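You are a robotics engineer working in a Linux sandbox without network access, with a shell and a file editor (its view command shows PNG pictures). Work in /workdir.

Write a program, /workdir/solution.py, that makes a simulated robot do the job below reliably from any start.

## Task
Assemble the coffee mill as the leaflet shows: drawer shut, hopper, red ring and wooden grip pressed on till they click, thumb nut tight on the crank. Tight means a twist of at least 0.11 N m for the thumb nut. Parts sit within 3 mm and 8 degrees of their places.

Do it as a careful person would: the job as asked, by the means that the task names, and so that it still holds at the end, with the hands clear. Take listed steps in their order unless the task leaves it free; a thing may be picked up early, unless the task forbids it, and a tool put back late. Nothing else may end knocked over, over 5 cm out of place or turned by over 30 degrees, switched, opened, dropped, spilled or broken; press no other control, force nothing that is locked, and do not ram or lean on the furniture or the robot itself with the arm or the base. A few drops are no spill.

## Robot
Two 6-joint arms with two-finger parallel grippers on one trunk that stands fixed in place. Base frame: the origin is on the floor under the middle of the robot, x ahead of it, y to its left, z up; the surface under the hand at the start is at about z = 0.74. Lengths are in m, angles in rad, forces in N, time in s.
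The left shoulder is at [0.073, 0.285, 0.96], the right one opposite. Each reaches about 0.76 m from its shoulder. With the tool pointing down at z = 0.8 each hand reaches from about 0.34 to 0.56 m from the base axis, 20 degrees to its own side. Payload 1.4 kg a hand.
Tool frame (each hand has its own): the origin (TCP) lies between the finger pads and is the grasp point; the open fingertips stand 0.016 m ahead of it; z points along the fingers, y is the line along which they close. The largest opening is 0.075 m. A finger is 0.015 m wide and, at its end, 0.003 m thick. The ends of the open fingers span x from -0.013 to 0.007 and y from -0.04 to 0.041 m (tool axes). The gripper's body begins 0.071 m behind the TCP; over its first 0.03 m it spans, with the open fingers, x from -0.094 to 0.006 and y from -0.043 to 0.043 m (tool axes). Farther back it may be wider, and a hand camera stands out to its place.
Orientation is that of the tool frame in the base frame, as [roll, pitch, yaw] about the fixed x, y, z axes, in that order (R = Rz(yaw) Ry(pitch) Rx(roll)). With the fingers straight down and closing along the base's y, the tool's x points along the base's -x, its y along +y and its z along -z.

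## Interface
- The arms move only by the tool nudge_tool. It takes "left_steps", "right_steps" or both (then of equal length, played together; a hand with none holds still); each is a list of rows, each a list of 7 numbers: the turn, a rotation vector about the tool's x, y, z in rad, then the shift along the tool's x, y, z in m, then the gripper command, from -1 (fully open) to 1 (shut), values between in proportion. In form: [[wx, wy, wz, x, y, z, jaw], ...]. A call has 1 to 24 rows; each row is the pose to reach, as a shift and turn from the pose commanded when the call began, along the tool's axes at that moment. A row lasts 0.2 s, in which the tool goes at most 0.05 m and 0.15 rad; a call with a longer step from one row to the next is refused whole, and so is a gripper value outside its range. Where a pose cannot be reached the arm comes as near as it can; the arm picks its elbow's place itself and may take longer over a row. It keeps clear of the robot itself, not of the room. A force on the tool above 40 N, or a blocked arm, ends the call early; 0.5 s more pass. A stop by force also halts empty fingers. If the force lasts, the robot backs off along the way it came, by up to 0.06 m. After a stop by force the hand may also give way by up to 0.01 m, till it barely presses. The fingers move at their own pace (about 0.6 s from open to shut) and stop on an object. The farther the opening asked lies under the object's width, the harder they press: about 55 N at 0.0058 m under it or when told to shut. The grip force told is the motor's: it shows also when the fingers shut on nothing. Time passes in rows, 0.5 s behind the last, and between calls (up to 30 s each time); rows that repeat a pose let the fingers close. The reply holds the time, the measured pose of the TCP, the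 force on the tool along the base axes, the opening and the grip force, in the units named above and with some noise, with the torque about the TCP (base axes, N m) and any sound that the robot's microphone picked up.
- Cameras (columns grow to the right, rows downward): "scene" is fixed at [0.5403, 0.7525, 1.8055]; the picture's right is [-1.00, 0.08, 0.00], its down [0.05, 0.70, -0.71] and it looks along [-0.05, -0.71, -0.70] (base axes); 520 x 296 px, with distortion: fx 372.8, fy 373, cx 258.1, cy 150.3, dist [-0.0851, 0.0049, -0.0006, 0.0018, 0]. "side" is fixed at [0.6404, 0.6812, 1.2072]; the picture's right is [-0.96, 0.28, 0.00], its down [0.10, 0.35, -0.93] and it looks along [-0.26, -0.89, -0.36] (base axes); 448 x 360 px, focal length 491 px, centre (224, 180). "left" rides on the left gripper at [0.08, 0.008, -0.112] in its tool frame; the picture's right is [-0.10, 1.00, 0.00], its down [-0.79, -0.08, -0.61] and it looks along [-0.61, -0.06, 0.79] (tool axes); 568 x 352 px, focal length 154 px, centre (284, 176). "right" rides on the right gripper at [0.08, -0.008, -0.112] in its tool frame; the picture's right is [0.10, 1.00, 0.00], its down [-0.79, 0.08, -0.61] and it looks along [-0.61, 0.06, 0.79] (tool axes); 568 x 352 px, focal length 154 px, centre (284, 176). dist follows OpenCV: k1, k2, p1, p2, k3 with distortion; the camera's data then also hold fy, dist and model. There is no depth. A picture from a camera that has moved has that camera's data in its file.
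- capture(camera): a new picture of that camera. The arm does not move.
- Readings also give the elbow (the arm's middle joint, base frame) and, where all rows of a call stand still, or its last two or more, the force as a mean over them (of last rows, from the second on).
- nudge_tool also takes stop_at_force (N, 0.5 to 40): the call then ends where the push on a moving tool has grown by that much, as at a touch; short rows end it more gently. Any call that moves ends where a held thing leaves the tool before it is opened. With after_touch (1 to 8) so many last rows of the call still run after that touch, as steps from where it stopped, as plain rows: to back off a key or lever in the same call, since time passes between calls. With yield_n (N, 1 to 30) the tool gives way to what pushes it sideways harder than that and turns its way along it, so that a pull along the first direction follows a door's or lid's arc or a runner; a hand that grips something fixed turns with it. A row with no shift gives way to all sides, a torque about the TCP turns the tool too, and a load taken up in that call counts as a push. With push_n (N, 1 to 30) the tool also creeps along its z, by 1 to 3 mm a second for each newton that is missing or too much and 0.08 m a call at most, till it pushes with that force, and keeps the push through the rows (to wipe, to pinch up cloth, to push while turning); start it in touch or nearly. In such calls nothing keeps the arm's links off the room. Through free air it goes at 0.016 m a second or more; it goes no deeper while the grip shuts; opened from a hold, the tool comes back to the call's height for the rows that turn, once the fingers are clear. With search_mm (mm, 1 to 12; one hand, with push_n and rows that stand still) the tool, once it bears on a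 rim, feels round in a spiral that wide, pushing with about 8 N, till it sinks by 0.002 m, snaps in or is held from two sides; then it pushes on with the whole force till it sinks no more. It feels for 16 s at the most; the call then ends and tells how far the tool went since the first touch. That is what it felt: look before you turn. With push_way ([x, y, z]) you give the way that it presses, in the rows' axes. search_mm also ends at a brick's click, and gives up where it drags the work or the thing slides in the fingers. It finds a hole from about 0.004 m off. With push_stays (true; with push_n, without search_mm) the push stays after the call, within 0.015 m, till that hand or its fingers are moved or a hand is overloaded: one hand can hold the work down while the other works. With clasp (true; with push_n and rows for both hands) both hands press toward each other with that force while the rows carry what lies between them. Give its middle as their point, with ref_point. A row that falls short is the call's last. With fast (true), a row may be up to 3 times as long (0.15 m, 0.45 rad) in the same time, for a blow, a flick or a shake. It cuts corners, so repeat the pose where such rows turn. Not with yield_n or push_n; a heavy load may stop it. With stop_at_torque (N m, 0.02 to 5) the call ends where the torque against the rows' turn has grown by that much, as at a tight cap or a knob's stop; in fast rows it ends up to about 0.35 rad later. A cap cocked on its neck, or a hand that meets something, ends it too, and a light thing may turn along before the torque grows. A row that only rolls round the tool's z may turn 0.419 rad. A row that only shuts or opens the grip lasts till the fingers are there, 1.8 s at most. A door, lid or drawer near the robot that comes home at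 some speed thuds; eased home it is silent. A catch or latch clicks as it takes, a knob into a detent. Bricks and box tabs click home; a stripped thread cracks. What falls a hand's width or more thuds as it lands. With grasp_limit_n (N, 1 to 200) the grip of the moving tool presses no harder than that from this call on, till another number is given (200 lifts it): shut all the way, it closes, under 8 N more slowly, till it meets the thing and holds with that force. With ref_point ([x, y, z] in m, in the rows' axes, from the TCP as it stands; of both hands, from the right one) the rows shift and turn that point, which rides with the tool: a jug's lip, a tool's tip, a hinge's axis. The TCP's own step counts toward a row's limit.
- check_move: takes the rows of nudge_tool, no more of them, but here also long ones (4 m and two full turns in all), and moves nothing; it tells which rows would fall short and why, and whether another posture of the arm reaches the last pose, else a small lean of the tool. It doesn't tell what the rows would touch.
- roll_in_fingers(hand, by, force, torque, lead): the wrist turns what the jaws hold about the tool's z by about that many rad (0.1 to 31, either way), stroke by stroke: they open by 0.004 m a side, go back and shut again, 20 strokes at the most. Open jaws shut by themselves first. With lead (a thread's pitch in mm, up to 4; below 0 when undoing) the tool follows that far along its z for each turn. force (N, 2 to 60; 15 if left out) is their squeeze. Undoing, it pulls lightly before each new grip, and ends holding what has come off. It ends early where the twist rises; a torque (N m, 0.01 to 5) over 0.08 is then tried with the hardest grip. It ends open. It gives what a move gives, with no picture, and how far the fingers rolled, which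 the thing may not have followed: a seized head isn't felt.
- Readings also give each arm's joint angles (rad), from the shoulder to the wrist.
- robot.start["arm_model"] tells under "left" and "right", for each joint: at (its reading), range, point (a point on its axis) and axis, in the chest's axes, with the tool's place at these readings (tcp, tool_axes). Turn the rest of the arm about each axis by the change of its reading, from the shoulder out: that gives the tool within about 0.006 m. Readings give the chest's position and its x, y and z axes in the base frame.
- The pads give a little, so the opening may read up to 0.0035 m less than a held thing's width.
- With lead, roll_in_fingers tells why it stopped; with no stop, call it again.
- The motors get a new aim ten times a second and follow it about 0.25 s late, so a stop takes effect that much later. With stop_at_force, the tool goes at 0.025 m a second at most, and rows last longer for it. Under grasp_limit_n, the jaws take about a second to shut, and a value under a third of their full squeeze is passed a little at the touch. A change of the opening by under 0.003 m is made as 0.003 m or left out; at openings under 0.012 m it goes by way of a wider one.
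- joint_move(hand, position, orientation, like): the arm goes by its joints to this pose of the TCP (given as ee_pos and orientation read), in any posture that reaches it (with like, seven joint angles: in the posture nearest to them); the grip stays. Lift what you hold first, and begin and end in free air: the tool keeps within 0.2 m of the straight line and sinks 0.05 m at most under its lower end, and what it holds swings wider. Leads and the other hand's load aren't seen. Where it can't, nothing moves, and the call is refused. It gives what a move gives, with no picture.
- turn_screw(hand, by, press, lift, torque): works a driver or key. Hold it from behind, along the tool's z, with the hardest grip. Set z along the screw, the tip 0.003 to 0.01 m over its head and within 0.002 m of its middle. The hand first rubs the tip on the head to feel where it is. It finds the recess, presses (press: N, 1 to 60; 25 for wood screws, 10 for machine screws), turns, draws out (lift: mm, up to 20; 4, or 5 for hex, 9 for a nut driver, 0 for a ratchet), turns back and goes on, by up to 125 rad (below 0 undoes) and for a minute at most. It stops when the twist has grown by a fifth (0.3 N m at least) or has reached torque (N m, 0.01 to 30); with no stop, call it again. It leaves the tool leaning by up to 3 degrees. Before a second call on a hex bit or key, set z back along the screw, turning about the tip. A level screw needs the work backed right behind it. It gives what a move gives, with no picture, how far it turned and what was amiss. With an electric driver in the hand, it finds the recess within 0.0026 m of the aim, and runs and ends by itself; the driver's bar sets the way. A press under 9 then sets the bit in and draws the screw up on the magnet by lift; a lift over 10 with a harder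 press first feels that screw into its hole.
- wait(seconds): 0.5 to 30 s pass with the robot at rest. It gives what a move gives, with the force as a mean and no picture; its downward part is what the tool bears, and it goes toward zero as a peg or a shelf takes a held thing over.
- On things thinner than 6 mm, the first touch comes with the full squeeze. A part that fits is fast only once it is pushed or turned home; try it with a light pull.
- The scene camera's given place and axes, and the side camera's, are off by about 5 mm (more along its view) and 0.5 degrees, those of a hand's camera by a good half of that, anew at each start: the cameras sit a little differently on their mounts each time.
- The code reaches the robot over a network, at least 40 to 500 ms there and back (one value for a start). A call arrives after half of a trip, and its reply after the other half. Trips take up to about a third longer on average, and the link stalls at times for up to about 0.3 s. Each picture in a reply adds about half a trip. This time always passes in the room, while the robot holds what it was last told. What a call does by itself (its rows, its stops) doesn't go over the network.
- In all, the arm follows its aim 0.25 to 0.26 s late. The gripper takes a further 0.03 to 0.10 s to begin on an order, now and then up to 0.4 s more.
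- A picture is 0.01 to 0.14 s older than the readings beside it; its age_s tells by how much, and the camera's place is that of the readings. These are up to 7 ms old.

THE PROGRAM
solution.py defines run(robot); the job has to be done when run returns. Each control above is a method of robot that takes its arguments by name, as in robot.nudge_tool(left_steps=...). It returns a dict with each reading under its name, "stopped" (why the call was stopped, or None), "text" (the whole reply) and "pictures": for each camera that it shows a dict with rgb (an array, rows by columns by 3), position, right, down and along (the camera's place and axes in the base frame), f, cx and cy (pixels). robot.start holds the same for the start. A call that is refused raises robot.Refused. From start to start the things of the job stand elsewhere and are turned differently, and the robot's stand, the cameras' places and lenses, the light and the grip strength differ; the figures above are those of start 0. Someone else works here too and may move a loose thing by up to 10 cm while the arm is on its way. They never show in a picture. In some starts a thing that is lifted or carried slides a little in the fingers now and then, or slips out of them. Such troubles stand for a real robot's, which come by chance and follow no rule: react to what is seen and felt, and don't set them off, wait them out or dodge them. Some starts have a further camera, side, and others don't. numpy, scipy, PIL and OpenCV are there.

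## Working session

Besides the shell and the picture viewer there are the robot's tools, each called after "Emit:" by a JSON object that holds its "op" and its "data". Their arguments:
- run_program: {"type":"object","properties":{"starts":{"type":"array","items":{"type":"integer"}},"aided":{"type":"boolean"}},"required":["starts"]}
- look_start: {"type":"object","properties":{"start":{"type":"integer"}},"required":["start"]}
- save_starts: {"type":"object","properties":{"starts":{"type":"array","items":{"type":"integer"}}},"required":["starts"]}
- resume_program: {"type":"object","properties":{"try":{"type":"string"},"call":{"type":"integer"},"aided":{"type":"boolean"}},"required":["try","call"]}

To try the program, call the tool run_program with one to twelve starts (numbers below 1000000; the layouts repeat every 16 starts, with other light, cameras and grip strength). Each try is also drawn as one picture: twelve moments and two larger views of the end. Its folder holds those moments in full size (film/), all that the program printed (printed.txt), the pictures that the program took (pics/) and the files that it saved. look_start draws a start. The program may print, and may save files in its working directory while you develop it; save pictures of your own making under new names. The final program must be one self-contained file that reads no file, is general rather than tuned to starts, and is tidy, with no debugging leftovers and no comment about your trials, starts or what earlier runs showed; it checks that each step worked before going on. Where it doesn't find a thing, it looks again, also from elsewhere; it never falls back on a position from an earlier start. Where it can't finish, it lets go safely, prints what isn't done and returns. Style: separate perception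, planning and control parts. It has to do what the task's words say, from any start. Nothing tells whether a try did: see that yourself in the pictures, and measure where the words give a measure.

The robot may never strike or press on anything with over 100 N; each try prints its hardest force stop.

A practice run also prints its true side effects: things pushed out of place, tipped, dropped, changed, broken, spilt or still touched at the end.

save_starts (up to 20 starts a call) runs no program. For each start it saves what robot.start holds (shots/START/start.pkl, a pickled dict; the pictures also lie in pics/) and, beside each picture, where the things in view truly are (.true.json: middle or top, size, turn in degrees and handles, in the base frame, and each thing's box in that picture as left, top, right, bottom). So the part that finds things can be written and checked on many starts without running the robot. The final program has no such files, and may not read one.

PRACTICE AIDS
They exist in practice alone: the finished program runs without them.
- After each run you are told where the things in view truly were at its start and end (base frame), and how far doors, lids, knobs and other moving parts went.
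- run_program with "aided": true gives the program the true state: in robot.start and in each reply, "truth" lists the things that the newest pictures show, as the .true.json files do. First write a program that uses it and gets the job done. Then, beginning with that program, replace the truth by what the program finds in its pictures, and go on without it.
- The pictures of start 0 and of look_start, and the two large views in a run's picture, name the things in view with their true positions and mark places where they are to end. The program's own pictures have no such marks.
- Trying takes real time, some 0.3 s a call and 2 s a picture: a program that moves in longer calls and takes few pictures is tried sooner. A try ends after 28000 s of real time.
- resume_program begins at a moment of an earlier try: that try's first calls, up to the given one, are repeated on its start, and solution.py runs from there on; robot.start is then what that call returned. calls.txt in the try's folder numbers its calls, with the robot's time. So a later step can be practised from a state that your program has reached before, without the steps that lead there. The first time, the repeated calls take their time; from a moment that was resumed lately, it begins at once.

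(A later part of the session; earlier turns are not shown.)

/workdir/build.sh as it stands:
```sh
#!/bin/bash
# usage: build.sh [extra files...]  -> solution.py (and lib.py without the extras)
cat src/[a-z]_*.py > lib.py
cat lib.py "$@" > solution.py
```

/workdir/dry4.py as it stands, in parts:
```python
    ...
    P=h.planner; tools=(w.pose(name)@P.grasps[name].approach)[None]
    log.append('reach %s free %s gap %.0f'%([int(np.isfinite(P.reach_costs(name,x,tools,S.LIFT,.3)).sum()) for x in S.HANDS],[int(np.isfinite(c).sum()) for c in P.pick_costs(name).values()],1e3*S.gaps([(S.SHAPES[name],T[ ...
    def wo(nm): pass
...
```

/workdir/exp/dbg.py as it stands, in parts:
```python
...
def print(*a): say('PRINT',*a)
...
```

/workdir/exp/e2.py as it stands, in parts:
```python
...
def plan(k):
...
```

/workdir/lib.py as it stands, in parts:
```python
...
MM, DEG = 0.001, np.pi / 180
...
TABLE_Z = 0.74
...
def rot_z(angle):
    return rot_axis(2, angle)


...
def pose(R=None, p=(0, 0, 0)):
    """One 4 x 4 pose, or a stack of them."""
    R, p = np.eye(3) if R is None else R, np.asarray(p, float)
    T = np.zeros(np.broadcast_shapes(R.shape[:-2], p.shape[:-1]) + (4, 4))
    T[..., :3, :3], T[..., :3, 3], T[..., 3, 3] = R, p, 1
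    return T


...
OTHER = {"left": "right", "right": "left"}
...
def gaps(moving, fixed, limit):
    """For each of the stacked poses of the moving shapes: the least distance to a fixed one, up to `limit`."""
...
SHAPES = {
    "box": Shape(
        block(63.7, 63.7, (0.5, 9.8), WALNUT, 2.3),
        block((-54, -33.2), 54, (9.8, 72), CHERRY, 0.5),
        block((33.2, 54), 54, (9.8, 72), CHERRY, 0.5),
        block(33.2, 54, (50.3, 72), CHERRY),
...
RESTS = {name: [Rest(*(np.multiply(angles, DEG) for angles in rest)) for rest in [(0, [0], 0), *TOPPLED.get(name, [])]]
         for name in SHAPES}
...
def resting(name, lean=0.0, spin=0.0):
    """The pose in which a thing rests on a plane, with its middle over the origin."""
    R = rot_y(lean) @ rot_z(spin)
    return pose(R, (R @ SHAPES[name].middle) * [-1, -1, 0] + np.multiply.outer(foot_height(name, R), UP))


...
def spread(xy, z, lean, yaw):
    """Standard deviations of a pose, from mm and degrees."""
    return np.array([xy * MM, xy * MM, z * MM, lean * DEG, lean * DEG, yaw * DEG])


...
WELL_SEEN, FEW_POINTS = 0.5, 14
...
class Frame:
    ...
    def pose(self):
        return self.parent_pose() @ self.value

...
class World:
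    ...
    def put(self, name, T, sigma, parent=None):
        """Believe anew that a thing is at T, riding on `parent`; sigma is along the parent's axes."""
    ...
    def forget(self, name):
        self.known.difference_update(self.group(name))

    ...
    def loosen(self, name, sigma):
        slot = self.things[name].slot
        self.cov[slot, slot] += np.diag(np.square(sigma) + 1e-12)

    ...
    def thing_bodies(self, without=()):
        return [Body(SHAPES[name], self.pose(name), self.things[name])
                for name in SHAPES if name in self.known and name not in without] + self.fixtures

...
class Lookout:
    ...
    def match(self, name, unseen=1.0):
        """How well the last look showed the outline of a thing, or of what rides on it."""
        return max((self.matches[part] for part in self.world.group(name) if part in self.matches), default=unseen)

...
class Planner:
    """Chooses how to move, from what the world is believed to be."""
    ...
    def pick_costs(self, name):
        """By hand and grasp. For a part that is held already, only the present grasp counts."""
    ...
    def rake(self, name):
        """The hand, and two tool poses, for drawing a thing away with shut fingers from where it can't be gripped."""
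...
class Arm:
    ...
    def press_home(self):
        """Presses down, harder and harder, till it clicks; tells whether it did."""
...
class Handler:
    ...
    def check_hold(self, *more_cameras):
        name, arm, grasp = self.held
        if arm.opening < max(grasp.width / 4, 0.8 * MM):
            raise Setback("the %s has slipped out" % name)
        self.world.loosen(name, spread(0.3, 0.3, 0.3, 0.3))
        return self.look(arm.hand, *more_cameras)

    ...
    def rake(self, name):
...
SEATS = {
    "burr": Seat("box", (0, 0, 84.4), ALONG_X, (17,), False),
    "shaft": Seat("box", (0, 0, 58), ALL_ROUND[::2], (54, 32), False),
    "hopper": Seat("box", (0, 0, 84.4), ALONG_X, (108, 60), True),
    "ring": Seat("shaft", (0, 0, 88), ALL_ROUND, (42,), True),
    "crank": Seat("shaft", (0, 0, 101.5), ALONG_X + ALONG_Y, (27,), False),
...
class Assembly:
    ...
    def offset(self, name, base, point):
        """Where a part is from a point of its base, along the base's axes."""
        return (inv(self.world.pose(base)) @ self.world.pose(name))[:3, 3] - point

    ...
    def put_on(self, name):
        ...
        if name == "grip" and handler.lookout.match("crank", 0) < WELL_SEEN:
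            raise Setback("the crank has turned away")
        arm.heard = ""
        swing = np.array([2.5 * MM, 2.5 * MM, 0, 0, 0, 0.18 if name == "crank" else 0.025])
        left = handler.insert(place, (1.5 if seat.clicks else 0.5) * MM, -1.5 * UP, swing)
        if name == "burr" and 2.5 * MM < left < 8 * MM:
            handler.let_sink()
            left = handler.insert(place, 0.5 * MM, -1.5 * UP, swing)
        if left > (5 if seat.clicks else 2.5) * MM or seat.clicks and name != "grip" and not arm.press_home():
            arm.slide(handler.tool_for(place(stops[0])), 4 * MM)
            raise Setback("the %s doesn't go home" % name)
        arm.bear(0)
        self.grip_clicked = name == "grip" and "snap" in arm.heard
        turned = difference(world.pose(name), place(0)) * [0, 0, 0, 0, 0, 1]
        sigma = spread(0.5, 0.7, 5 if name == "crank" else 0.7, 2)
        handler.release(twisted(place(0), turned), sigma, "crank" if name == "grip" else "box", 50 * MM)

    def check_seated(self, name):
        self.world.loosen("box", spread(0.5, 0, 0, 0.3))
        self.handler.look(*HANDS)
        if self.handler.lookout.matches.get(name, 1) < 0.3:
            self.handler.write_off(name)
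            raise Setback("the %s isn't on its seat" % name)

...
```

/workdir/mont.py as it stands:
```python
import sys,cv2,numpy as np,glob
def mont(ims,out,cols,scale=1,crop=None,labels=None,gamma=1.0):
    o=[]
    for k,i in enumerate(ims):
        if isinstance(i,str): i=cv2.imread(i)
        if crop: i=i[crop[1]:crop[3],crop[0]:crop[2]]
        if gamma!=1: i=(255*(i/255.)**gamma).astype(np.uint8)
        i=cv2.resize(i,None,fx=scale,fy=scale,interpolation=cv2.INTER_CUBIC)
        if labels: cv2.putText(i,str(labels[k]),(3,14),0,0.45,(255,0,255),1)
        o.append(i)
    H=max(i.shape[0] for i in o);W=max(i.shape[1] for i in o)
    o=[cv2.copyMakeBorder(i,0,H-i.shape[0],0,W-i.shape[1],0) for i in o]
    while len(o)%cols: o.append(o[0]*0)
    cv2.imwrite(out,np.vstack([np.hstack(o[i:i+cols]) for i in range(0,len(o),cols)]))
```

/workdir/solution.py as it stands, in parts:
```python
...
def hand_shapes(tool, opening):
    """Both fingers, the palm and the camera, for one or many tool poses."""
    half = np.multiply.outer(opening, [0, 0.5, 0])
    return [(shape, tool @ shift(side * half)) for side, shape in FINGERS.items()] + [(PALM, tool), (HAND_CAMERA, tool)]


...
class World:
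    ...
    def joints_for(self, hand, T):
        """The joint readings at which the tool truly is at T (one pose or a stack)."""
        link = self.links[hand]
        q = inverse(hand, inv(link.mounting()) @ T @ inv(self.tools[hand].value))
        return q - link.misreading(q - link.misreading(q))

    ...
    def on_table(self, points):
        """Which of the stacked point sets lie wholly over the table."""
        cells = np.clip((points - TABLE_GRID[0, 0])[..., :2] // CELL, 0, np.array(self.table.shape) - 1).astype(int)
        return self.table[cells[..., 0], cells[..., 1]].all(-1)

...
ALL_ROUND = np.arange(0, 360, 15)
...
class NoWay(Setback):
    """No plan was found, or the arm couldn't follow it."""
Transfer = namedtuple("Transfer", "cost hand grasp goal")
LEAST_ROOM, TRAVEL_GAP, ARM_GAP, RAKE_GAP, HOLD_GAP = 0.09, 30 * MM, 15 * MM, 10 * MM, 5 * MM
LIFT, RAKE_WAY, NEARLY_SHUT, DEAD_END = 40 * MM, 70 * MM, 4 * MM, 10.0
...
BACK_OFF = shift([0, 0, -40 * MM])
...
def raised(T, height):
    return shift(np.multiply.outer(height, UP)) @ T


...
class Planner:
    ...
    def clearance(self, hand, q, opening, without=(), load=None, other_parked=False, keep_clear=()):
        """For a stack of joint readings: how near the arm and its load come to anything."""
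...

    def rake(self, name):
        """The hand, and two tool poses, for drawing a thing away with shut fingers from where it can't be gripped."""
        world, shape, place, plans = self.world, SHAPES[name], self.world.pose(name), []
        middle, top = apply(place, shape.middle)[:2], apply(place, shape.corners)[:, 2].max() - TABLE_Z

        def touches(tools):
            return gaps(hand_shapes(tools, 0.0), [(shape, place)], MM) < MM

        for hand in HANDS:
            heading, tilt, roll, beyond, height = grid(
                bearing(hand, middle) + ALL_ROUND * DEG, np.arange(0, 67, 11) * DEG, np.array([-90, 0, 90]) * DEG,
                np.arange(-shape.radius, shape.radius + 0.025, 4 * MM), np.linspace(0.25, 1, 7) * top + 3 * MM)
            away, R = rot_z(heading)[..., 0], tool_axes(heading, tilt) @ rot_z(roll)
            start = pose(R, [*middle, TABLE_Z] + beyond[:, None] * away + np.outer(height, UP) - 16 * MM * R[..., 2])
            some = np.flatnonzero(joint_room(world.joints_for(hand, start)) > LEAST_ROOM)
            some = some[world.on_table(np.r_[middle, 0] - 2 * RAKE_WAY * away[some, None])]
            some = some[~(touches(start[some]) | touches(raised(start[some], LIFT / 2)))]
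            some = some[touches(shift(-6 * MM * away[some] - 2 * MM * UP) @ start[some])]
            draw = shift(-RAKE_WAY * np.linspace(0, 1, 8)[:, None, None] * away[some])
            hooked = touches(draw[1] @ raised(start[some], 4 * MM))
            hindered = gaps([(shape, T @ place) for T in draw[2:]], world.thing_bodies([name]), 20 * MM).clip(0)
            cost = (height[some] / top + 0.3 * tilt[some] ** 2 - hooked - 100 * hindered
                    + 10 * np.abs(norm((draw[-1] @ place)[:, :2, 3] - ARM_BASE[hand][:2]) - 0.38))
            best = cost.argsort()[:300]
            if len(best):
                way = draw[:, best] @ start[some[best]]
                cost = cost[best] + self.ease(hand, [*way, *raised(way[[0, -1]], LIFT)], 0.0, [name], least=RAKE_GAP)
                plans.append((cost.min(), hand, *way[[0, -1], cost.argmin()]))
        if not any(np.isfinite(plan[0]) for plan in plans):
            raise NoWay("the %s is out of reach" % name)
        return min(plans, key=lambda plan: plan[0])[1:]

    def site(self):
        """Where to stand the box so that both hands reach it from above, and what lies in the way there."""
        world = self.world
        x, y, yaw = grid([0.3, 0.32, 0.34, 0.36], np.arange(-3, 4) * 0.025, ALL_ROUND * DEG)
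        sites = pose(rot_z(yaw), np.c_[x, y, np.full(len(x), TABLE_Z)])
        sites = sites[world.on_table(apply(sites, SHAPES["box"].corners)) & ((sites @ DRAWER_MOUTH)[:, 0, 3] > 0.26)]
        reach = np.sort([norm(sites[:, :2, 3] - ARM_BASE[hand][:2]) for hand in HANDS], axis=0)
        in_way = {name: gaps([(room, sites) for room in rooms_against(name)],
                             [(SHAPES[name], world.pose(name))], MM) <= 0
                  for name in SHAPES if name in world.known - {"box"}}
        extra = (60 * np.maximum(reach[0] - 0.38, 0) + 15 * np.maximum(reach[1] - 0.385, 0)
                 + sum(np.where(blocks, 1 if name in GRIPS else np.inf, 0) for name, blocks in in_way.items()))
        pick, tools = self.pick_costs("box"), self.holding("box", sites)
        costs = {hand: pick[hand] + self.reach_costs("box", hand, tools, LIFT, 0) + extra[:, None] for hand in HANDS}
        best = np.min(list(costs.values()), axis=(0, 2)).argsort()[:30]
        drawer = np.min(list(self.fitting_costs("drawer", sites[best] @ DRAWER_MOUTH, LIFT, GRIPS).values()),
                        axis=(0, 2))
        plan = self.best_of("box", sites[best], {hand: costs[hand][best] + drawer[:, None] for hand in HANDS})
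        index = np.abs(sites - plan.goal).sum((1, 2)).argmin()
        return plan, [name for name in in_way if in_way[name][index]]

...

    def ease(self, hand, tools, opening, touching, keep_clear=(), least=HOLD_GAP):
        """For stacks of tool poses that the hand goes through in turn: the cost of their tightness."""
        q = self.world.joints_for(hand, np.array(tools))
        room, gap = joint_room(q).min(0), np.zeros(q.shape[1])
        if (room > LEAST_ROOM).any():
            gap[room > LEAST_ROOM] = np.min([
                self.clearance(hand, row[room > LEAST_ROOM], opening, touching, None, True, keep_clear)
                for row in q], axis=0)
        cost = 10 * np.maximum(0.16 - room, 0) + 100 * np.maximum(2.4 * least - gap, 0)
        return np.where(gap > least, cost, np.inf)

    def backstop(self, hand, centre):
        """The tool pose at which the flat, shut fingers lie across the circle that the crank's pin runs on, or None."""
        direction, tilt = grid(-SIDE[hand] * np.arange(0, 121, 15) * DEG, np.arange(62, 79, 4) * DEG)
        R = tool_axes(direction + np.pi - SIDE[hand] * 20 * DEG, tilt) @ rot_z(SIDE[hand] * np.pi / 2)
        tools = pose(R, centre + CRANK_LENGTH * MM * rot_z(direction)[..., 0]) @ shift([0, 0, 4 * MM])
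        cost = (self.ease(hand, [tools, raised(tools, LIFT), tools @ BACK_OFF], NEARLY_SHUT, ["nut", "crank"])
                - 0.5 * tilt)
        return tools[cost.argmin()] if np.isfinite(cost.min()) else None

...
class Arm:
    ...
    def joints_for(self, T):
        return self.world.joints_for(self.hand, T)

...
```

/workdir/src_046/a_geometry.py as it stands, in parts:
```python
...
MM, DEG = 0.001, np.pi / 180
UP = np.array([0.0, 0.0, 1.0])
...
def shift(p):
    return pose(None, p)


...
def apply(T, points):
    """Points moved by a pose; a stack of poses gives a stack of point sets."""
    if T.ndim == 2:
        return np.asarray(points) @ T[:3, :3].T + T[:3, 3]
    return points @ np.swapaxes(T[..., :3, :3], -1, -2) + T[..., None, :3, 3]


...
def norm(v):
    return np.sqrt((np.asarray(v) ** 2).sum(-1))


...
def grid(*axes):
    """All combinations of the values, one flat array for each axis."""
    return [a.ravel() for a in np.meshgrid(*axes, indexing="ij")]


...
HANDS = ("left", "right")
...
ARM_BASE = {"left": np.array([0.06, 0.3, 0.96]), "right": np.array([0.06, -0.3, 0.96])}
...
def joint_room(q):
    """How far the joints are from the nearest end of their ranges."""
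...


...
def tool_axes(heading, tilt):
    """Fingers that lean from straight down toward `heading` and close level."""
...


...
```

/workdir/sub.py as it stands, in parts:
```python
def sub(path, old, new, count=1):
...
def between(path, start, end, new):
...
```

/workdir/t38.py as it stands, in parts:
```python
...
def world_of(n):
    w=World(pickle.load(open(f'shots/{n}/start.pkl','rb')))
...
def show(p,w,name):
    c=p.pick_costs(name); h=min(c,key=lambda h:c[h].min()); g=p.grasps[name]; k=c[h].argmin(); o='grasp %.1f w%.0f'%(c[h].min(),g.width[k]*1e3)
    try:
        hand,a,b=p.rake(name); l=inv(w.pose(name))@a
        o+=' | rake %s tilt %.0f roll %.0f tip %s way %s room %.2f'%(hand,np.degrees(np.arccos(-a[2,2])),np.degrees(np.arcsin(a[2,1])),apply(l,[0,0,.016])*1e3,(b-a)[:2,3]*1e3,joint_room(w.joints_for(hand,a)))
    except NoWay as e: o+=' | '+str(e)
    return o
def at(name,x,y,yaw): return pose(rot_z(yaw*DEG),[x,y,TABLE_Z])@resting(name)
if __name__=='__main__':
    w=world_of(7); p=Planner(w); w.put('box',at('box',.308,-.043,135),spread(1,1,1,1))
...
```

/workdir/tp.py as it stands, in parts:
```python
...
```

View /workdir/runs/046_start81/film.png

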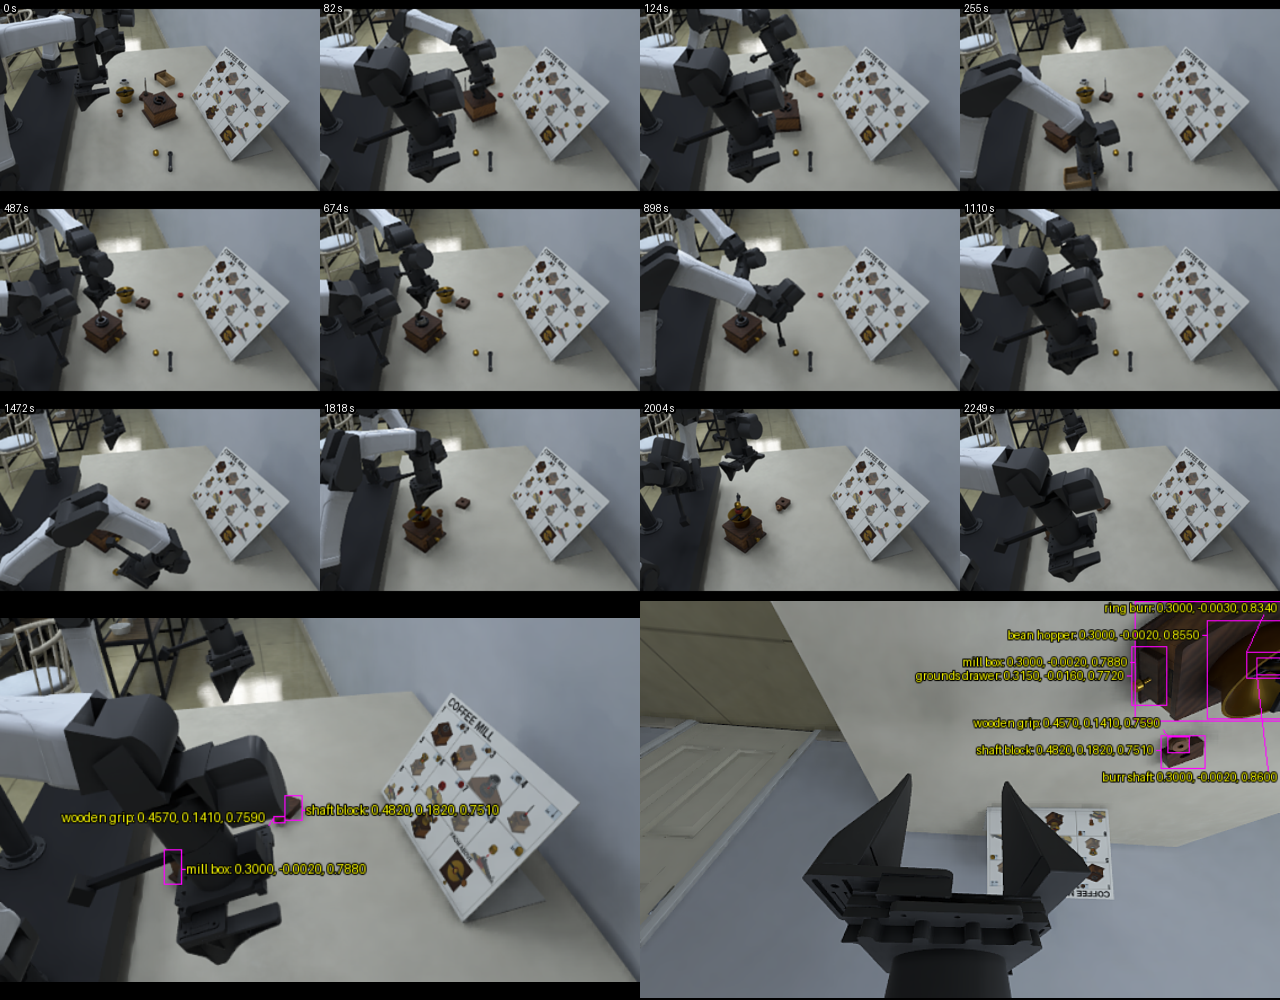

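```bash
cd /workdir && python - <<'E'
from mont import *
fs='951_left 955_left 956_right 958_left 959_right 962_left 963_right 965_left 966_right 981_left 982_right 994_left'.split()
ims=[cv2.imread(f'runs/046_start81/pics/{f}.png')[::-1,::-1][60:352,90:480] for f in fs]
mont(ims,'v/m.png',4,labels=fs,gamma=.6)
E
grep -n "" runs/046_start81/calls.txt | sed -n 868,947p | awk '{printf "%s %s %s | ", $1,$2,substr($4,1,3)}' | sed 's/[0-9]*://g'
```

```text
868 1882.1 nud | 869 1883.5 nud | 870 1884.9 nud | 871 1886.3 nud | 872 1887.7 nud | 873 1889.0 nud | 874 1890.8 nud | 875 1890.9 cap | 876 1891.0 cap | 877 1894.9 nud | 878 1896.7 nud | 879 1901.8 nud | 880 1906.3 nud | 881 1906.4 cap | 882 1910.3 nud | 883 1911.9 nud | 884 1911.9 cap | 885 1915.7 nud | 886 1919.3 nud | 887 1921.7 nud | 888 1923.1 nud | 889 1924.9 nud | 890 1924.9 cap | 891 1929.6 nud | 892 1934.2 nud | 893 1935.2 nud | 894 1935.3 cap | 895 1935.4 cap | 896 1939.3 nud | 897 1939.4 cap | 898 1939.5 cap | 899 1943.4 nud | 900 1947.0 nud | 901 1947.0 cap | 902 1947.2 cap | 903 1951.0 nud | 904 1951.0 cap | 905 1951.2 cap | 906 1955.0 nud | 907 1958.6 nud | 908 1962.2 nud | 909 1965.8 nud | 910 1969.3 nud | 911 1971.5 nud | 912 1976.9 nud | 913 1982.3 nud | 914 1987.7 nud | 915 1993.1 nud | 916 1995.3 nud | 917 1996.7 nud | 918 1997.9 nud | 919 1999.9 nud | 920 1999.9 cap | 921 2000.0 cap | 922 2001.7 nud | 923 2003.0 nud | 924 2004.2 nud | 925 2004.3 cap | 926 2004.4 cap | 927 2004.5 cap | 928 2004.7 cap | 929 2011.1 nud | 930 2013.8 nud | 931 2013.9 cap | 932 2015.6 nud | 933 2015.7 cap | 934 2023.4 nud | 935 2023.5 cap | 936 2023.6 cap | 937 2049.4 nud | 938 2067.4 nud | 939 2087.2 nud | 940 2107.6 nud | 941 2128.0 nud | 942 2147.0 nud | 943 2167.6 nud | 944 2187.1 nud | 945 2206.1 nud | 946 2226.9 nud |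 947 2249.3 nud | 
```

View /workdir/v/m.png

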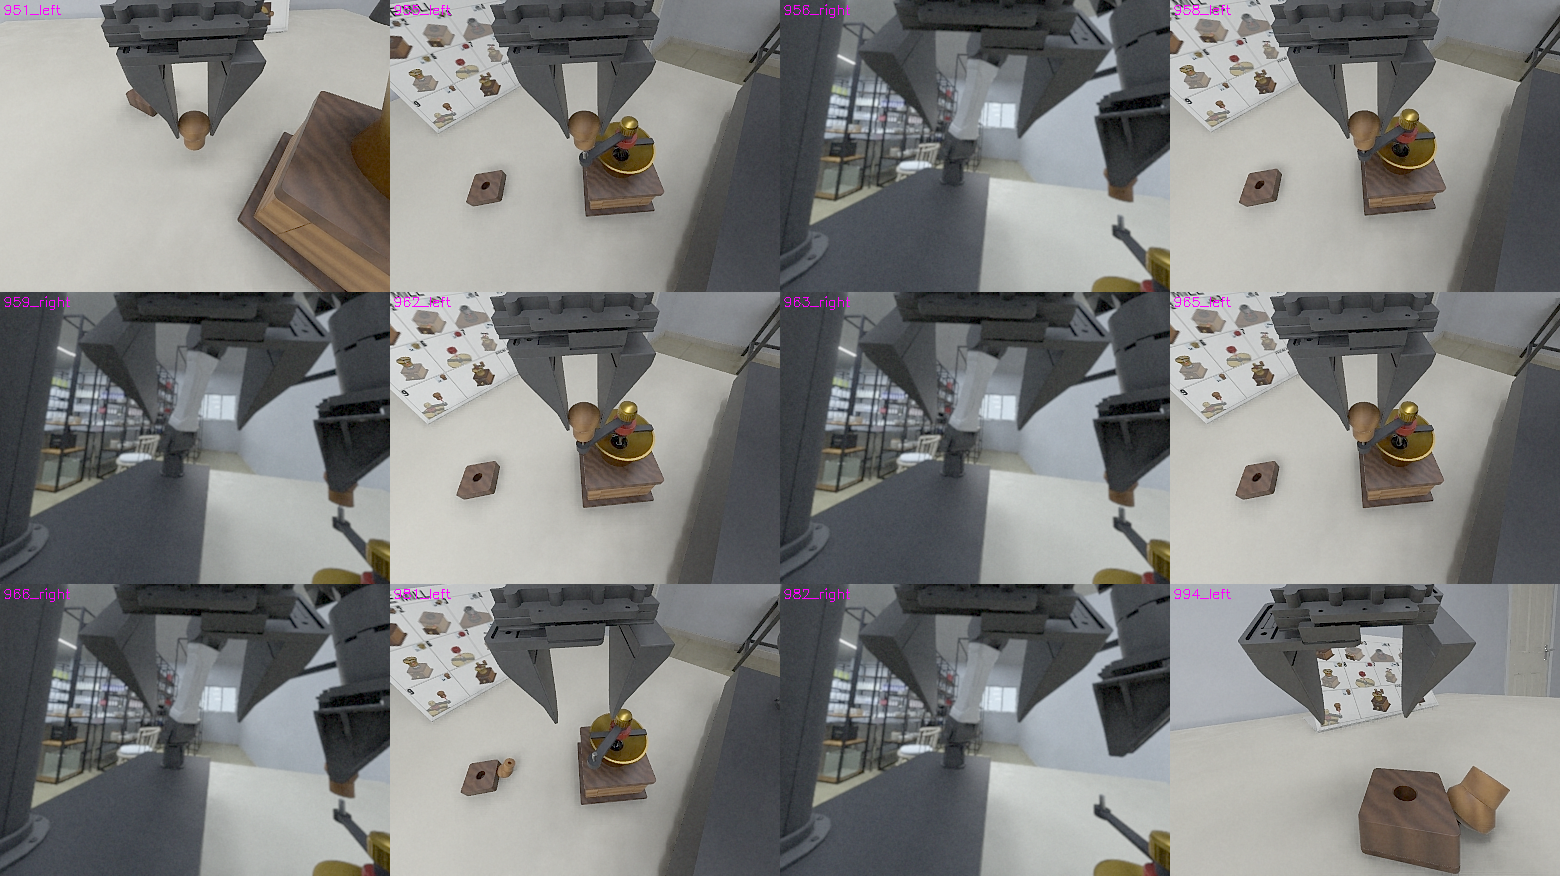

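```bash
cd /workdir && cat > t42.py <<'E'
from t38 import *
w=world_of(1); p=Planner(w); rng=np.random.default_rng(1)
for n in ('drawer','burr','shaft','hopper','ring','crank','nut','grip'): w.forget(n)
w.put('box',at('box',.3,-.002,45),spread(1,1,1,1)); w.put('stand',at('stand',.482,.182,-130),spread(1,1,1,1))
def lying(name,x,y,yaw,k): return pose(rot_z(yaw*DEG),[x,y,TABLE_Z])@resting(name,RESTS[name][k].lean,RESTS[name][k].spins[0])
def test(name,T):
    w.put(name,T,spread(1,1,1,1)); o='%s gap %.0f'%(name,gaps([(SHAPES[name],T[None])],w.thing_bodies([name]),.03)[0]*1e3)
    c=min(v.min() for v in p.pick_costs(name).values()); o+=' grasp %.1f'%c
    if np.isinf(c):
        try: h,a,b=p.rake(name); o+=' rake %s %s'%(h,(b-a)[:2,3]*1e3)
        except NoWay: o+=' NONE'
    w.forget(name); return o
if __name__=='__main__':
  for yaw in range(0,360,60): print(yaw,test('grip',lying('grip',.457,.141,yaw,1)))
  for other in ('stand','box'):
    for name in ('grip','nut','ring'):
      for k in range(4):
        a=rng.uniform(0,2*np.pi); yaw=rng.uniform(0,360); c=w.pose(other)[:2,3]
        for r in np.arange(.02,.2,.001):
            T=lying(name,c[0]+r*np.cos(a),c[1]+r*np.sin(a),yaw,1)
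            if gaps([(SHAPES[name],T[None])],w.thing_bodies([name]),.03)[0]>0: break
        print(other,'%.0f'%np.degrees(a),test(name,T))
E
time python t42.py; ./build.sh exp/dbg.py
```

```text
0 grip gap 1 grasp inf NONE
60 grip gap 1 grasp inf NONE
120 grip gap 3 grasp inf NONE
180 grip gap 0 grasp inf NONE
240 grip gap 0 grasp 0.7
300 grip gap 4 grasp inf NONE
stand 184 grip gap 1 grasp 2.2
stand 52 grip gap 0 grasp inf NONE
stand 112 grip gap 0 grasp 0.5
stand 298 grip gap 0 grasp inf rake left [-40. -57.]
stand 198 nut gap 0 grasp 2.4
stand 271 nut gap 1 grasp inf NONE
stand 119 nut gap 1 grasp inf NONE
stand 109 nut gap 1 grasp inf NONE
stand 48 ring gap 0 grasp inf NONE
stand 73 ring gap 0 grasp 1.3
stand 270 ring gap 0 grasp 1.1
stand 175 ring gap 1 grasp 2.0
box 346 grip gap 0 grasp inf rake left [49. 50.]
box 195 grip gap 1 grasp inf NONE
box 58 grip gap 0 grasp inf NONE
box 186 grip gap 0 grasp inf NONE
box 224 nut gap 1 grasp inf NONE
box 221 nut gap 1 grasp inf NONE
box 14 nut gap 0 grasp inf NONE
box 165 nut gap 0 grasp inf NONE
box 231 ring gap 0 grasp inf NONE
box 213 ring gap 0 grasp inf NONE
box 302 ring gap 0 grasp inf NONE
box 184 ring gap 0 grasp inf NONE
real	1m34.406s
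user	1m32.301s
sys	0m0.907s
```

```bash
cd /workdir && cat > t43.py <<'E'
# insertions in the unaided runs: number of wiggle calls (5.3+ s) -- and in logged runs per part
import glob,re,collections
c=collections.defaultdict(list)
for f in sorted(glob.glob('runs/0[234]*/out.txt')):
    if int(f[5:8])<30: continue
    last={}
    for l in open(f):
        m=re.match(r'\s*(\d+)\s+aligned \[.*?\] (\w+)',l)
        if m: last[m[2]]=(int(m[1]),l)
        m=re.match(r'\s*(\d+)\s+inserted left (\S+) (\w+)',l)
        if m and m[3] in last: c[m[3]].append(int(m[1])-last.pop(m[3])[0])
for k,v in c.items(): print(k,sorted(collections.Counter(v).items()))
E
python t43.py; grep -h "aligned.*grip\|inserted.*grip\|SEATED grip" runs/040_*/out.txt | cut -c1-120 | head -30
```

```text
drawer [(6, 8), (7, 4), (8, 21), (9, 12), (10, 4), (11, 1)]
burr [(2, 13), (3, 4), (4, 1), (5, 8), (6, 10), (7, 2), (8, 1)]
shaft [(3, 19), (4, 11), (5, 1), (6, 1)]
hopper [(5, 3), (6, 29), (10, 1)]
ring [(4, 15), (5, 7), (6, 7), (7, 2), (8, 1)]
crank [(3, 11), (4, 18), (5, 1), (8, 6), (9, 5), (17, 2)]
nut [(1, 23), (2, 5), (3, 1), (5, 2), (7, 1)]
grip [(2, 12), (3, 4), (4, 1)]
638   aligned [-0.5  0.1 -0.7] grip e-t [-1.3  0.1 -0.1] yaw -0 tilt 1/1 foot 188 box e-t [-0.4  0.9  0.3] y
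640   inserted left 1.1 grip e-t [-1.2  0.3 -0.2] yaw -0 tilt 1/1 foot 170
645 SEATED grip e-t [-1.3 -0.3 -0.2] yaw 0 tilt 0/1 foot 170 match 1.00 [ 42.1 -56.6 170.5]
573   aligned [ 0.6 -0.   0.5] grip e-t [-2.3  2.2  0.5] yaw -0 tilt 1/1 foot 189 box e-t [-1.9  2.3  0.5] y
576   inserted left 1.2 grip e-t [-1.9  1.6  1.3] yaw 0 tilt 1/1 foot 170
581 SEATED grip e-t [-1.7  1.8 -0. ] yaw 0 tilt 1/1 foot 170 match 1.00 [-15.8 -68.4 170.4]
607   aligned [0.1 0.3 0.1] grip e-t [-3.2  2.4  0.1] yaw -0 tilt 0/0 foot 189 box e-t [-3.9  3.8  0.4] y
609   inserted left 1.3 grip e-t [-3.6  3.1  0.4] yaw -0 tilt 0/0 foot 171
614 SEATED grip e-t [-3.8  2.8 -0. ] yaw -0 tilt 0/1 foot 170 match 0.99 [-51.2  47.9 170.4]
670   aligned [ 0.   0.4 -0.5] grip e-t [ 3.3 -0.1  0.5] yaw 0 tilt 1/2 foot 187 box e-t [ 2.5 -0.5  0.4] y
673   inserted left 1.3 grip e-t [ 3.  -0.   0.3] yaw 0 tilt 1/2 foot 170
678 SEATED grip e-t [ 2.4 -1.3  0.3] yaw -0 tilt 1/1 foot 170 match 0.99 [-11.1 -69.5 170.8]
578   aligned [-0.9 -0.2  1.2] grip e-t [-4.8 -0.2  0. ] yaw 0 tilt 1/2 foot 189 box e-t [-4.8  0.2  0.5] y
581   inserted left 1.1 grip e-t [-5.3 -0.2  0.9] yaw -0 tilt 0/2 foot 170
586 SEATED grip e-t [-4.3 -0.2 -0. ] yaw -0 tilt 1/1 foot 170 match 1.00 [ -8.7 -70.3 170.5]
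836   aligned [-0.1 -0.3 -0.2] grip e-t [-0.6 -4.4  0.8] yaw -0 tilt 0/1 foot 188 box e-t [-0.3 -4.3  0.5] y
838   inserted left 0.9 grip e-t [-0.2 -3.5  1. ] yaw -0 tilt 1/1 foot 170
843 SEATED grip e-t [-0.2 -5.1  0. ] yaw -0 tilt 1/1 foot 170 match 0.99 [ 64.4  28.  170.3]
554   aligned [-0.2  0.3  0.4] grip e-t [ 6.3 -0.5 -0.1] yaw 0 tilt 1/1 foot 188 box e-t [ 6.  -0.3  0.5] y
556   inserted left 1.3 grip e-t [ 6.8 -0.9 -0.2] yaw -0 tilt 1/1 foot 170
561 SEATED grip e-t [ 6.3 -0.7 -0.4] yaw -0 tilt 1/1 foot 170 match 0.99 [ 45.   54.7 169.9]
673   aligned [-0.4  0.6 -0.5] grip e-t [-5.   0.6  0.1] yaw 0 tilt 1/1 foot 188 box e-t [-5.4  1.1  0.3] y
675   inserted left 1.0 grip e-t [-5.6  0.4 -0.5] yaw 0 tilt 1/1 foot 170
680 SEATED grip e-t [-6.   0.8 -0.4] yaw -0 tilt 1/1 foot 170 match 1.00 [ 64.   27.5 170.2]
641   aligned [ 0.6 -0.2  0.6] grip e-t [4.2 3.4 0.3] yaw 0 tilt 1/1 foot 189 box e-t [2.9 4.4 0.5] yaw 
667   aligned [-0.7  0.3 -0. ] grip e-t [2.7 3.9 0.4] yaw 0 tilt 1/1 foot 188 box e-t [2.2 4.4 0.5] yaw 
669   inserted left 1.1 grip e-t [3.  3.5 0.5] yaw -0 tilt 1/1 foot 170
674 SEATED grip e-t [ 2.7  3.4 -0.6] yaw -0 tilt 1/1 foot 170 match 0.96 [ -9.3 -69.5 169.8]
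```

```bash
cd /workdir && grep -n "^def gaps" -A22 src/a_geometry.py; python - <<'E'
from hd import *
between(E,"    def rake(self, name):","    def site(self):",'''    def rake(self, name):
        """The hand, and two tool poses, for moving a thing with shut fingers from where it can't be gripped."""
        world, shape, place, random, plans = self.world, SHAPES[name], self.world.pose(name), self.random, []
        middle, top = apply(place, shape.middle), apply(place, shape.corners)[:, 2].max() - TABLE_Z
        ways = rot_z(np.arange(0, 360, 10) * DEG)[..., 0]
        draws = shift(RAKE_WAY * np.linspace(0, 1, 8)[:, None, None] * ways)
        room = gaps([(shape, T @ place) for T in draws[2:]], world.thing_bodies([name]), 20 * MM).clip(-10 * MM)
        way_costs = np.where(world.on_table(middle + 2 * RAKE_WAY * ways[:, None]), -100 * room, np.inf)
        heading, tilt, roll = grid(ALL_ROUND * DEG, np.arange(0, 67, 11) * DEG, np.arange(-90, 91, 45) * DEG)
        axes = tool_axes(heading, tilt) @ rot_z(roll)

        def touches(tools):
            return gaps(hand_shapes(tools, 0.0), [(shape, place)], MM) < MM

        for hand in HANDS:
            in_reach = joint_room(world.joints_for(hand, pose(axes, middle) @ BACK_OFF)) > LEAST_ROOM
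            count = 40000 * in_reach.any()
            R, way = random.choice(axes[in_reach], count), random.integers(len(ways), size=count)
            behind, height = random.uniform([-shape.radius, 0.25 * top], [shape.radius + 0.025, top], (count, 2)).T
            start = pose(R, np.c_[middle[:2] - behind[:, None] * ways[way, :2], TABLE_Z + 3 * MM + height]
                         - 16 * MM * R[..., 2])
            some = np.flatnonzero(joint_room(world.joints_for(hand, start)) > LEAST_ROOM)
            some = some[~(touches(start[some]) | touches(raised(start[some], LIFT / 2)))]
            some = some[touches(shift(6 * MM * ways[way[some]] - 2 * MM * UP) @ start[some])]
            tools, way = draws[:, way[some]] @ start[some], way[some]
            cost = (way_costs[way] + height[some] / top + 0.5 * R[some, 2, 2] - touches(raised(tools[1], 4 * MM))
                    + 10 * np.abs(norm((middle + RAKE_WAY * ways[way])[:, :2] - ARM_BASE[hand][:2]) - 0.38))
            best = cost.argsort()[:1000]
            if len(best):
                tools = tools[:, best]
                cost = cost[best] + self.ease(hand, [*tools, *raised(tools[[0, -1]], LIFT)], 0.0, [name], (), RAKE_GAPS)
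                plans.append((cost.min(), hand, *tools[[0, -1], cost.argmin()]))
        if not any(np.isfinite(plan[0]) for plan in plans):
            raise NoWay("the %s is out of reach" % name)
        return min(plans, key=lambda plan: plan[0])[1:]

''')
between(E,"    def ease(","    def backstop(",'''    def ease(self, hand, tools, opening, touching, keep_clear=(), least_and_ample=(HOLD_GAP, 12 * MM)):
        """For stacks of tool poses that the hand goes through in turn: the cost of their tightness."""
        q, (least, ample) = self.world.joints_for(hand, np.array(tools)), least_and_ample
        room = joint_room(q).min(0)
        gap = np.where(room > LEAST_ROOM, np.inf, 0)
        for row in q:
            if (free := gap > least).any():
                gap[free] = np.minimum(gap[free], self.clearance(hand, row[free], opening, touching, None, True,
                                                                 keep_clear))
        return np.where(gap > least, 10 * np.maximum(0.16 - room, 0) + 100 * np.maximum(ample - gap, 0), np.inf)

''')
sub(E,"LEAST_ROOM, TRAVEL_GAP, ARM_GAP, RAKE_GAP, HOLD_GAP = 0.09, 30 * MM, 15 * MM, 10 * MM, 5 * MM","LEAST_ROOM, TRAVEL_GAP, ARM_GAP, HOLD_GAP, RAKE_GAPS = 0.09, 30 * MM, 15 * MM, 5 * MM, (2 * MM, 24 * MM)")
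E
./build.sh; cp v/final_046.py solution.py; time python t38.py; time python t42.py
```

```text
346:def gaps(moving, fixed, limit):
347-    """For each of the stacked poses of the moving shapes: the least distance to a fixed one, up to `limit`."""
348-    least = np.full(len(moving[0][1]), limit)
349-    for a, poses in moving:
350-        middles = apply(poses, a.middle[None])
351-        for b, T, *_ in fixed:
352-            near = np.flatnonzero((norm(middles[:, 0] - apply(T, b.middle)) < a.radius + b.radius + limit)
353-                                  & (least > 0))
354-            if len(near):
355-                near = near[b.gap_to(apply(inv(T), middles[near]), a.radius + limit) < a.radius + limit]
356-            for some in batches(near, 100):
357-                a_in_b = inv(T) @ poses[some]
358-                least[some] = np.min([least[some], b.gap_to(apply(a_in_b, a.feelers), limit),
359-                                      a.gap_to(apply(inv(a_in_b), b.feelers), limit)], axis=0)
360-    return least
361-
362-
363-def cast(bodies, eye, rays):
364-    """For unit rays from the eye: distance, material and list index of the nearest body."""
365-    depth = np.full(len(rays), np.inf)
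366-    material, owner = np.full(len(rays), TABLE), np.full(len(rays), -1)
367-    for k, (shape, T, *_) in enumerate(bodies):
368-        to = apply(T, shape.middle) - eye
0.769 -0.125 -127 grasp inf w12 | rake right tilt 55 roll 35 tip [16.  2. 36.] way [-35. -61.] room 0.12 4.2s
0.818 -0.156 164 grasp inf w12 | rake right tilt 66 roll -66 tip [21.  2. 42.] way [-69.  12.] room 0.21 2.0s
0.767 -0.165 -127 grasp inf w12 | rake right tilt 55 roll 35 tip [  7. -13.  39.] way [-69.  12.] room 0.31 4.1s
0.764 -0.183 -127 grasp inf w12 | rake right tilt 55 roll -35 tip [  5. -16.  35.] way [-66.  24.] room 0.36 4.9s
0.828 -0.113 -172 grasp inf w12 | the drawer is out of reach 0.0s
0.811 -0.192 148 grasp inf w12 | rake right tilt 66 roll -66 tip [27. -4. 43.] way [-54.  45.] room 0.33 2.8s
0.751 -0.171 147 grasp inf w12 | rake right tilt 55 roll -35 tip [-43.  46.  36.] way [-12.  69.] room 0.25 5.7s
0.76 -0.125 0 grasp inf w12 | rake right tilt 55 roll 35 tip [ -3. -15.  33.] way [-12. -69.] room 0.17 4.4s
0.76 -0.125 30 grasp inf w12 | rake right tilt 55 roll 35 tip [-21. -25.  44.] way [-12. -69.] room 0.17 4.6s
0.76 -0.125 60 grasp inf w12 | rake right tilt 55 roll 35 tip [-16.  -0.  39.] way [-35. -61.] room 0.24 5.1s
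0.76 -0.125 90 grasp inf w12 | rake right tilt 55 roll 35 tip [-17.  20.  34.] way [-54. -45.] room 0.34 5.2s
0.76 -0.125 120 grasp inf w12 | rake right tilt 55 roll 35 tip [16. 43. 41.] way [-69. -12.] room 0.57 5.0s
0.76 -0.125 150 grasp inf w12 | rake right tilt 44 roll 44 tip [19. 22. 38.] way [-66. -24.] room 0.33 4.8s
0.76 -0.125 180 grasp inf w12 | rake right tilt 44 roll -44 tip [ 7. 38. 35.] way [-12. -69.] room 0.14 4.3s
0.76 -0.125 210 grasp inf w12 | rake right tilt 55 roll -35 tip [13. -0. 39.] way [-61. -35.] room 0.26 4.8s
0.76 -0.125 240 grasp inf w12 | rake right tilt 55 roll 35 tip [16. -6. 38.] way [-54. -45.] room 0.30 4.8s
0.76 -0.125 270 grasp inf w12 | rake right tilt 55 roll 35 tip [ 4. -7. 39.] way [-61. -35.] room 0.20 4.6s
0.76 -0.125 300 grasp inf w12 | rake right tilt 55 roll 35 tip [ -5. -13.  41.] way [-69. -12.] room 0.14 4.6s
0.76 -0.125 330 grasp inf w12 | rake right tilt 55 roll 0 tip [-12. -20.  45.] way [-61. -35.] room 0.26 4.8s
0 grip gap 1 grasp inf rake left [-66. -24.]
60 grip gap 1 grasp inf rake left [-45. -54.]
120 grip gap 3 grasp inf rake left [-66. -24.]
180 grip gap 0 grasp inf rake left [-61. -35.]
240 grip gap 0 grasp 0.7
300 grip gap 4 grasp inf rake left [-54. -45.]
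stand 184 grip gap 1 grasp 2.2
stand 52 grip gap 0 grasp inf rake left [-54.  45.]
stand 112 grip gap 0 grasp 0.5
stand 298 grip gap 0 grasp inf rake left [-35. -61.]
stand 198 nut gap 0 grasp 2.4
stand 271 nut gap 1 grasp inf rake left [-61. -35.]
stand 119 nut gap 1 grasp inf rake left [-66. -24.]
stand 109 nut gap 1 grasp inf rake left [-70.   0.]
stand 48 ring gap 0 grasp inf rake left [-24.  66.]
stand 73 ring gap 0 grasp 1.3
stand 270 ring gap 0 grasp 1.1
stand 175 ring gap 1 grasp 2.0
box 346 grip gap 0 grasp inf rake right [ 35. -61.]
box 195 grip gap 1 grasp inf rake left [  0. -70.]
box 58 grip gap 0 grasp inf rake left [45. 54.]
box 186 grip gap 0 grasp inf NONE
box 224 nut gap 1 grasp inf NONE
box 221 nut gap 1 grasp inf NONE
box 14 nut gap 0 grasp inf rake left [ 0. 70.]
box 165 nut gap 0 grasp inf NONE
box 231 ring gap 0 grasp inf rake left [-35. -61.]
box 213 ring gap 0 grasp inf rake right [ 45. -54.]
box 302 ring gap 0 grasp inf rake right [ 66. -24.]
box 184 ring gap 0 grasp inf rake left [  0. -70.]
real	1m22.481s
user	1m19.850s
sys	0m0.595s

real	1m54.538s
user	1m50.735s
sys	0m1.744s
```

```bash
cd /workdir && python - <<'E'
from hd import *
sub(E,"""        way_costs = np.where(world.on_table(middle + 2 * RAKE_WAY * ways[:, None]), -100 * room, np.inf)
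""","""        reach = np.min([norm((middle + RAKE_WAY * ways - ARM_BASE[hand])[:, :2]) for hand in HANDS], axis=0)
        way_costs = np.where(world.on_table(middle + 2 * RAKE_WAY * ways[:, None]),
                             100 * ((reach - 0.38) ** 2 - room), np.inf)
""")
sub(E,"""            cost = (way_costs[way] + height[some] / top + 0.5 * R[some, 2, 2] - touches(raised(tools[1], 4 * MM))
                    + 10 * np.abs(norm((middle + RAKE_WAY * ways[way])[:, :2] - ARM_BASE[hand][:2]) - 0.38))
""","""            cost = way_costs[way] + height[some] / top + 0.5 * R[some, 2, 2] - touches(raised(tools[1], 4 * MM))
""")
sub(H,"""        if left > (5 if seat.clicks else 2.5) * MM or seat.clicks and name != "grip" and not arm.press_home():
""","""        if (left > (5 if seat.clicks else 2.5) * MM or self.is_beside_seat(name)
                or seat.clicks and name != "grip" and not arm.press_home()):
""")
sub(H,"""    def check_seated(self, name):
""","""    def is_beside_seat(self, name):
        \"\"\"Whether the held part has gone down beside its seat. The crank turns freely, and may have given way.\"\"\"
        handler, seat = self.handler, SEATS[name]
        if "snap" in handler.held.arm.heard:
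            return False
        if seat.base == "crank":
            self.world.loosen("crank", spread(0, 0, 0, 4))
            handler.check_hold(OTHER[handler.held.arm.hand])
            if handler.lookout.match("crank", 0) < WELL_SEEN:
                return True
        return norm(self.offset(name, seat.base, np.array(seat.point) * MM)[:2]) > 7 * MM

    def check_seated(self, name):
""")
E
./build.sh; cp v/final_046.py solution.py; awk 'length>120' lib.py; python t38.py | cut -c1-130; grep -n "^def spread" -A5 src/*.py; grep -n WELL_SEEN src/c_tracking.py | head -1
```

```text
0.769 -0.125 -127 grasp inf w12 | rake right tilt 55 roll 55 tip [ 24. -22.  44.] way [-69. -12.] room 0.51 4.1s
0.818 -0.156 164 grasp inf w12 | rake right tilt 66 roll -66 tip [21.  2. 42.] way [-69.  12.] room 0.21 2.0s
0.767 -0.165 -127 grasp inf w12 | rake right tilt 55 roll 35 tip [  7. -13.  39.] way [-69.  12.] room 0.31 4.7s
0.764 -0.183 -127 grasp inf w12 | rake right tilt 55 roll -35 tip [  5. -16.  35.] way [-66.  24.] room 0.36 4.8s
0.828 -0.113 -172 grasp inf w12 | the drawer is out of reach 0.0s
0.811 -0.192 148 grasp inf w12 | rake right tilt 66 roll -66 tip [14.  3. 41.] way [-66.  24.] room 0.26 2.5s
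0.751 -0.171 147 grasp inf w12 | rake right tilt 55 roll -35 tip [ 7.  1. 23.] way [-66.  24.] room 0.21 5.5s
0.76 -0.125 0 grasp inf w12 | rake right tilt 55 roll -35 tip [-17. -10.  39.] way [-61. -35.] room 0.18 4.5s
0.76 -0.125 30 grasp inf w12 | rake right tilt 55 roll 35 tip [-4. -0. 34.] way [-61. -35.] room 0.14 4.5s
0.76 -0.125 60 grasp inf w12 | rake right tilt 55 roll 35 tip [-18.   6.  37.] way [-54. -45.] room 0.33 4.8s
0.76 -0.125 90 grasp inf w12 | rake right tilt 55 roll 35 tip [-17.  20.  34.] way [-54. -45.] room 0.34 5.1s
0.76 -0.125 120 grasp inf w12 | rake right tilt 55 roll 35 tip [16. 43. 41.] way [-69. -12.] room 0.57 5.1s
0.76 -0.125 150 grasp inf w12 | rake right tilt 44 roll 44 tip [19. 22. 38.] way [-66. -24.] room 0.33 4.9s
0.76 -0.125 180 grasp inf w12 | rake right tilt 55 roll 35 tip [23.  8. 44.] way [-66. -24.] room 0.41 4.6s
0.76 -0.125 210 grasp inf w12 | rake right tilt 55 roll 35 tip [20. -4. 40.] way [-66. -24.] room 0.25 4.5s
0.76 -0.125 240 grasp inf w12 | rake right tilt 55 roll 35 tip [16. -6. 38.] way [-54. -45.] room 0.30 4.5s
0.76 -0.125 270 grasp inf w12 | rake right tilt 55 roll 35 tip [ 4. -7. 39.] way [-61. -35.] room 0.20 4.3s
0.76 -0.125 300 grasp inf w12 | rake right tilt 55 roll 35 tip [ -5. -13.  41.] way [-69. -12.] room 0.14 4.5s
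0.76 -0.125 330 grasp inf w12 | rake right tilt 55 roll 0 tip [-12. -20.  45.] way [-61. -35.] room 0.26 4.3s
src/c_tracking.py:174:def spread(xy, z, lean, yaw):
src/c_tracking.py-175-    """Standard deviations of a pose, from mm and degrees."""
src/c_tracking.py-176-    return np.array([xy * MM, xy * MM, z * MM, lean * DEG, lean * DEG, yaw * DEG])
src/c_tracking.py-177-
src/c_tracking.py-178-
src/c_tracking.py-179-PLAY = spread(0.7, 0.6, 0.17, 0.17)
181:WELL_SEEN, FEW_POINTS = 0.5, 14
```

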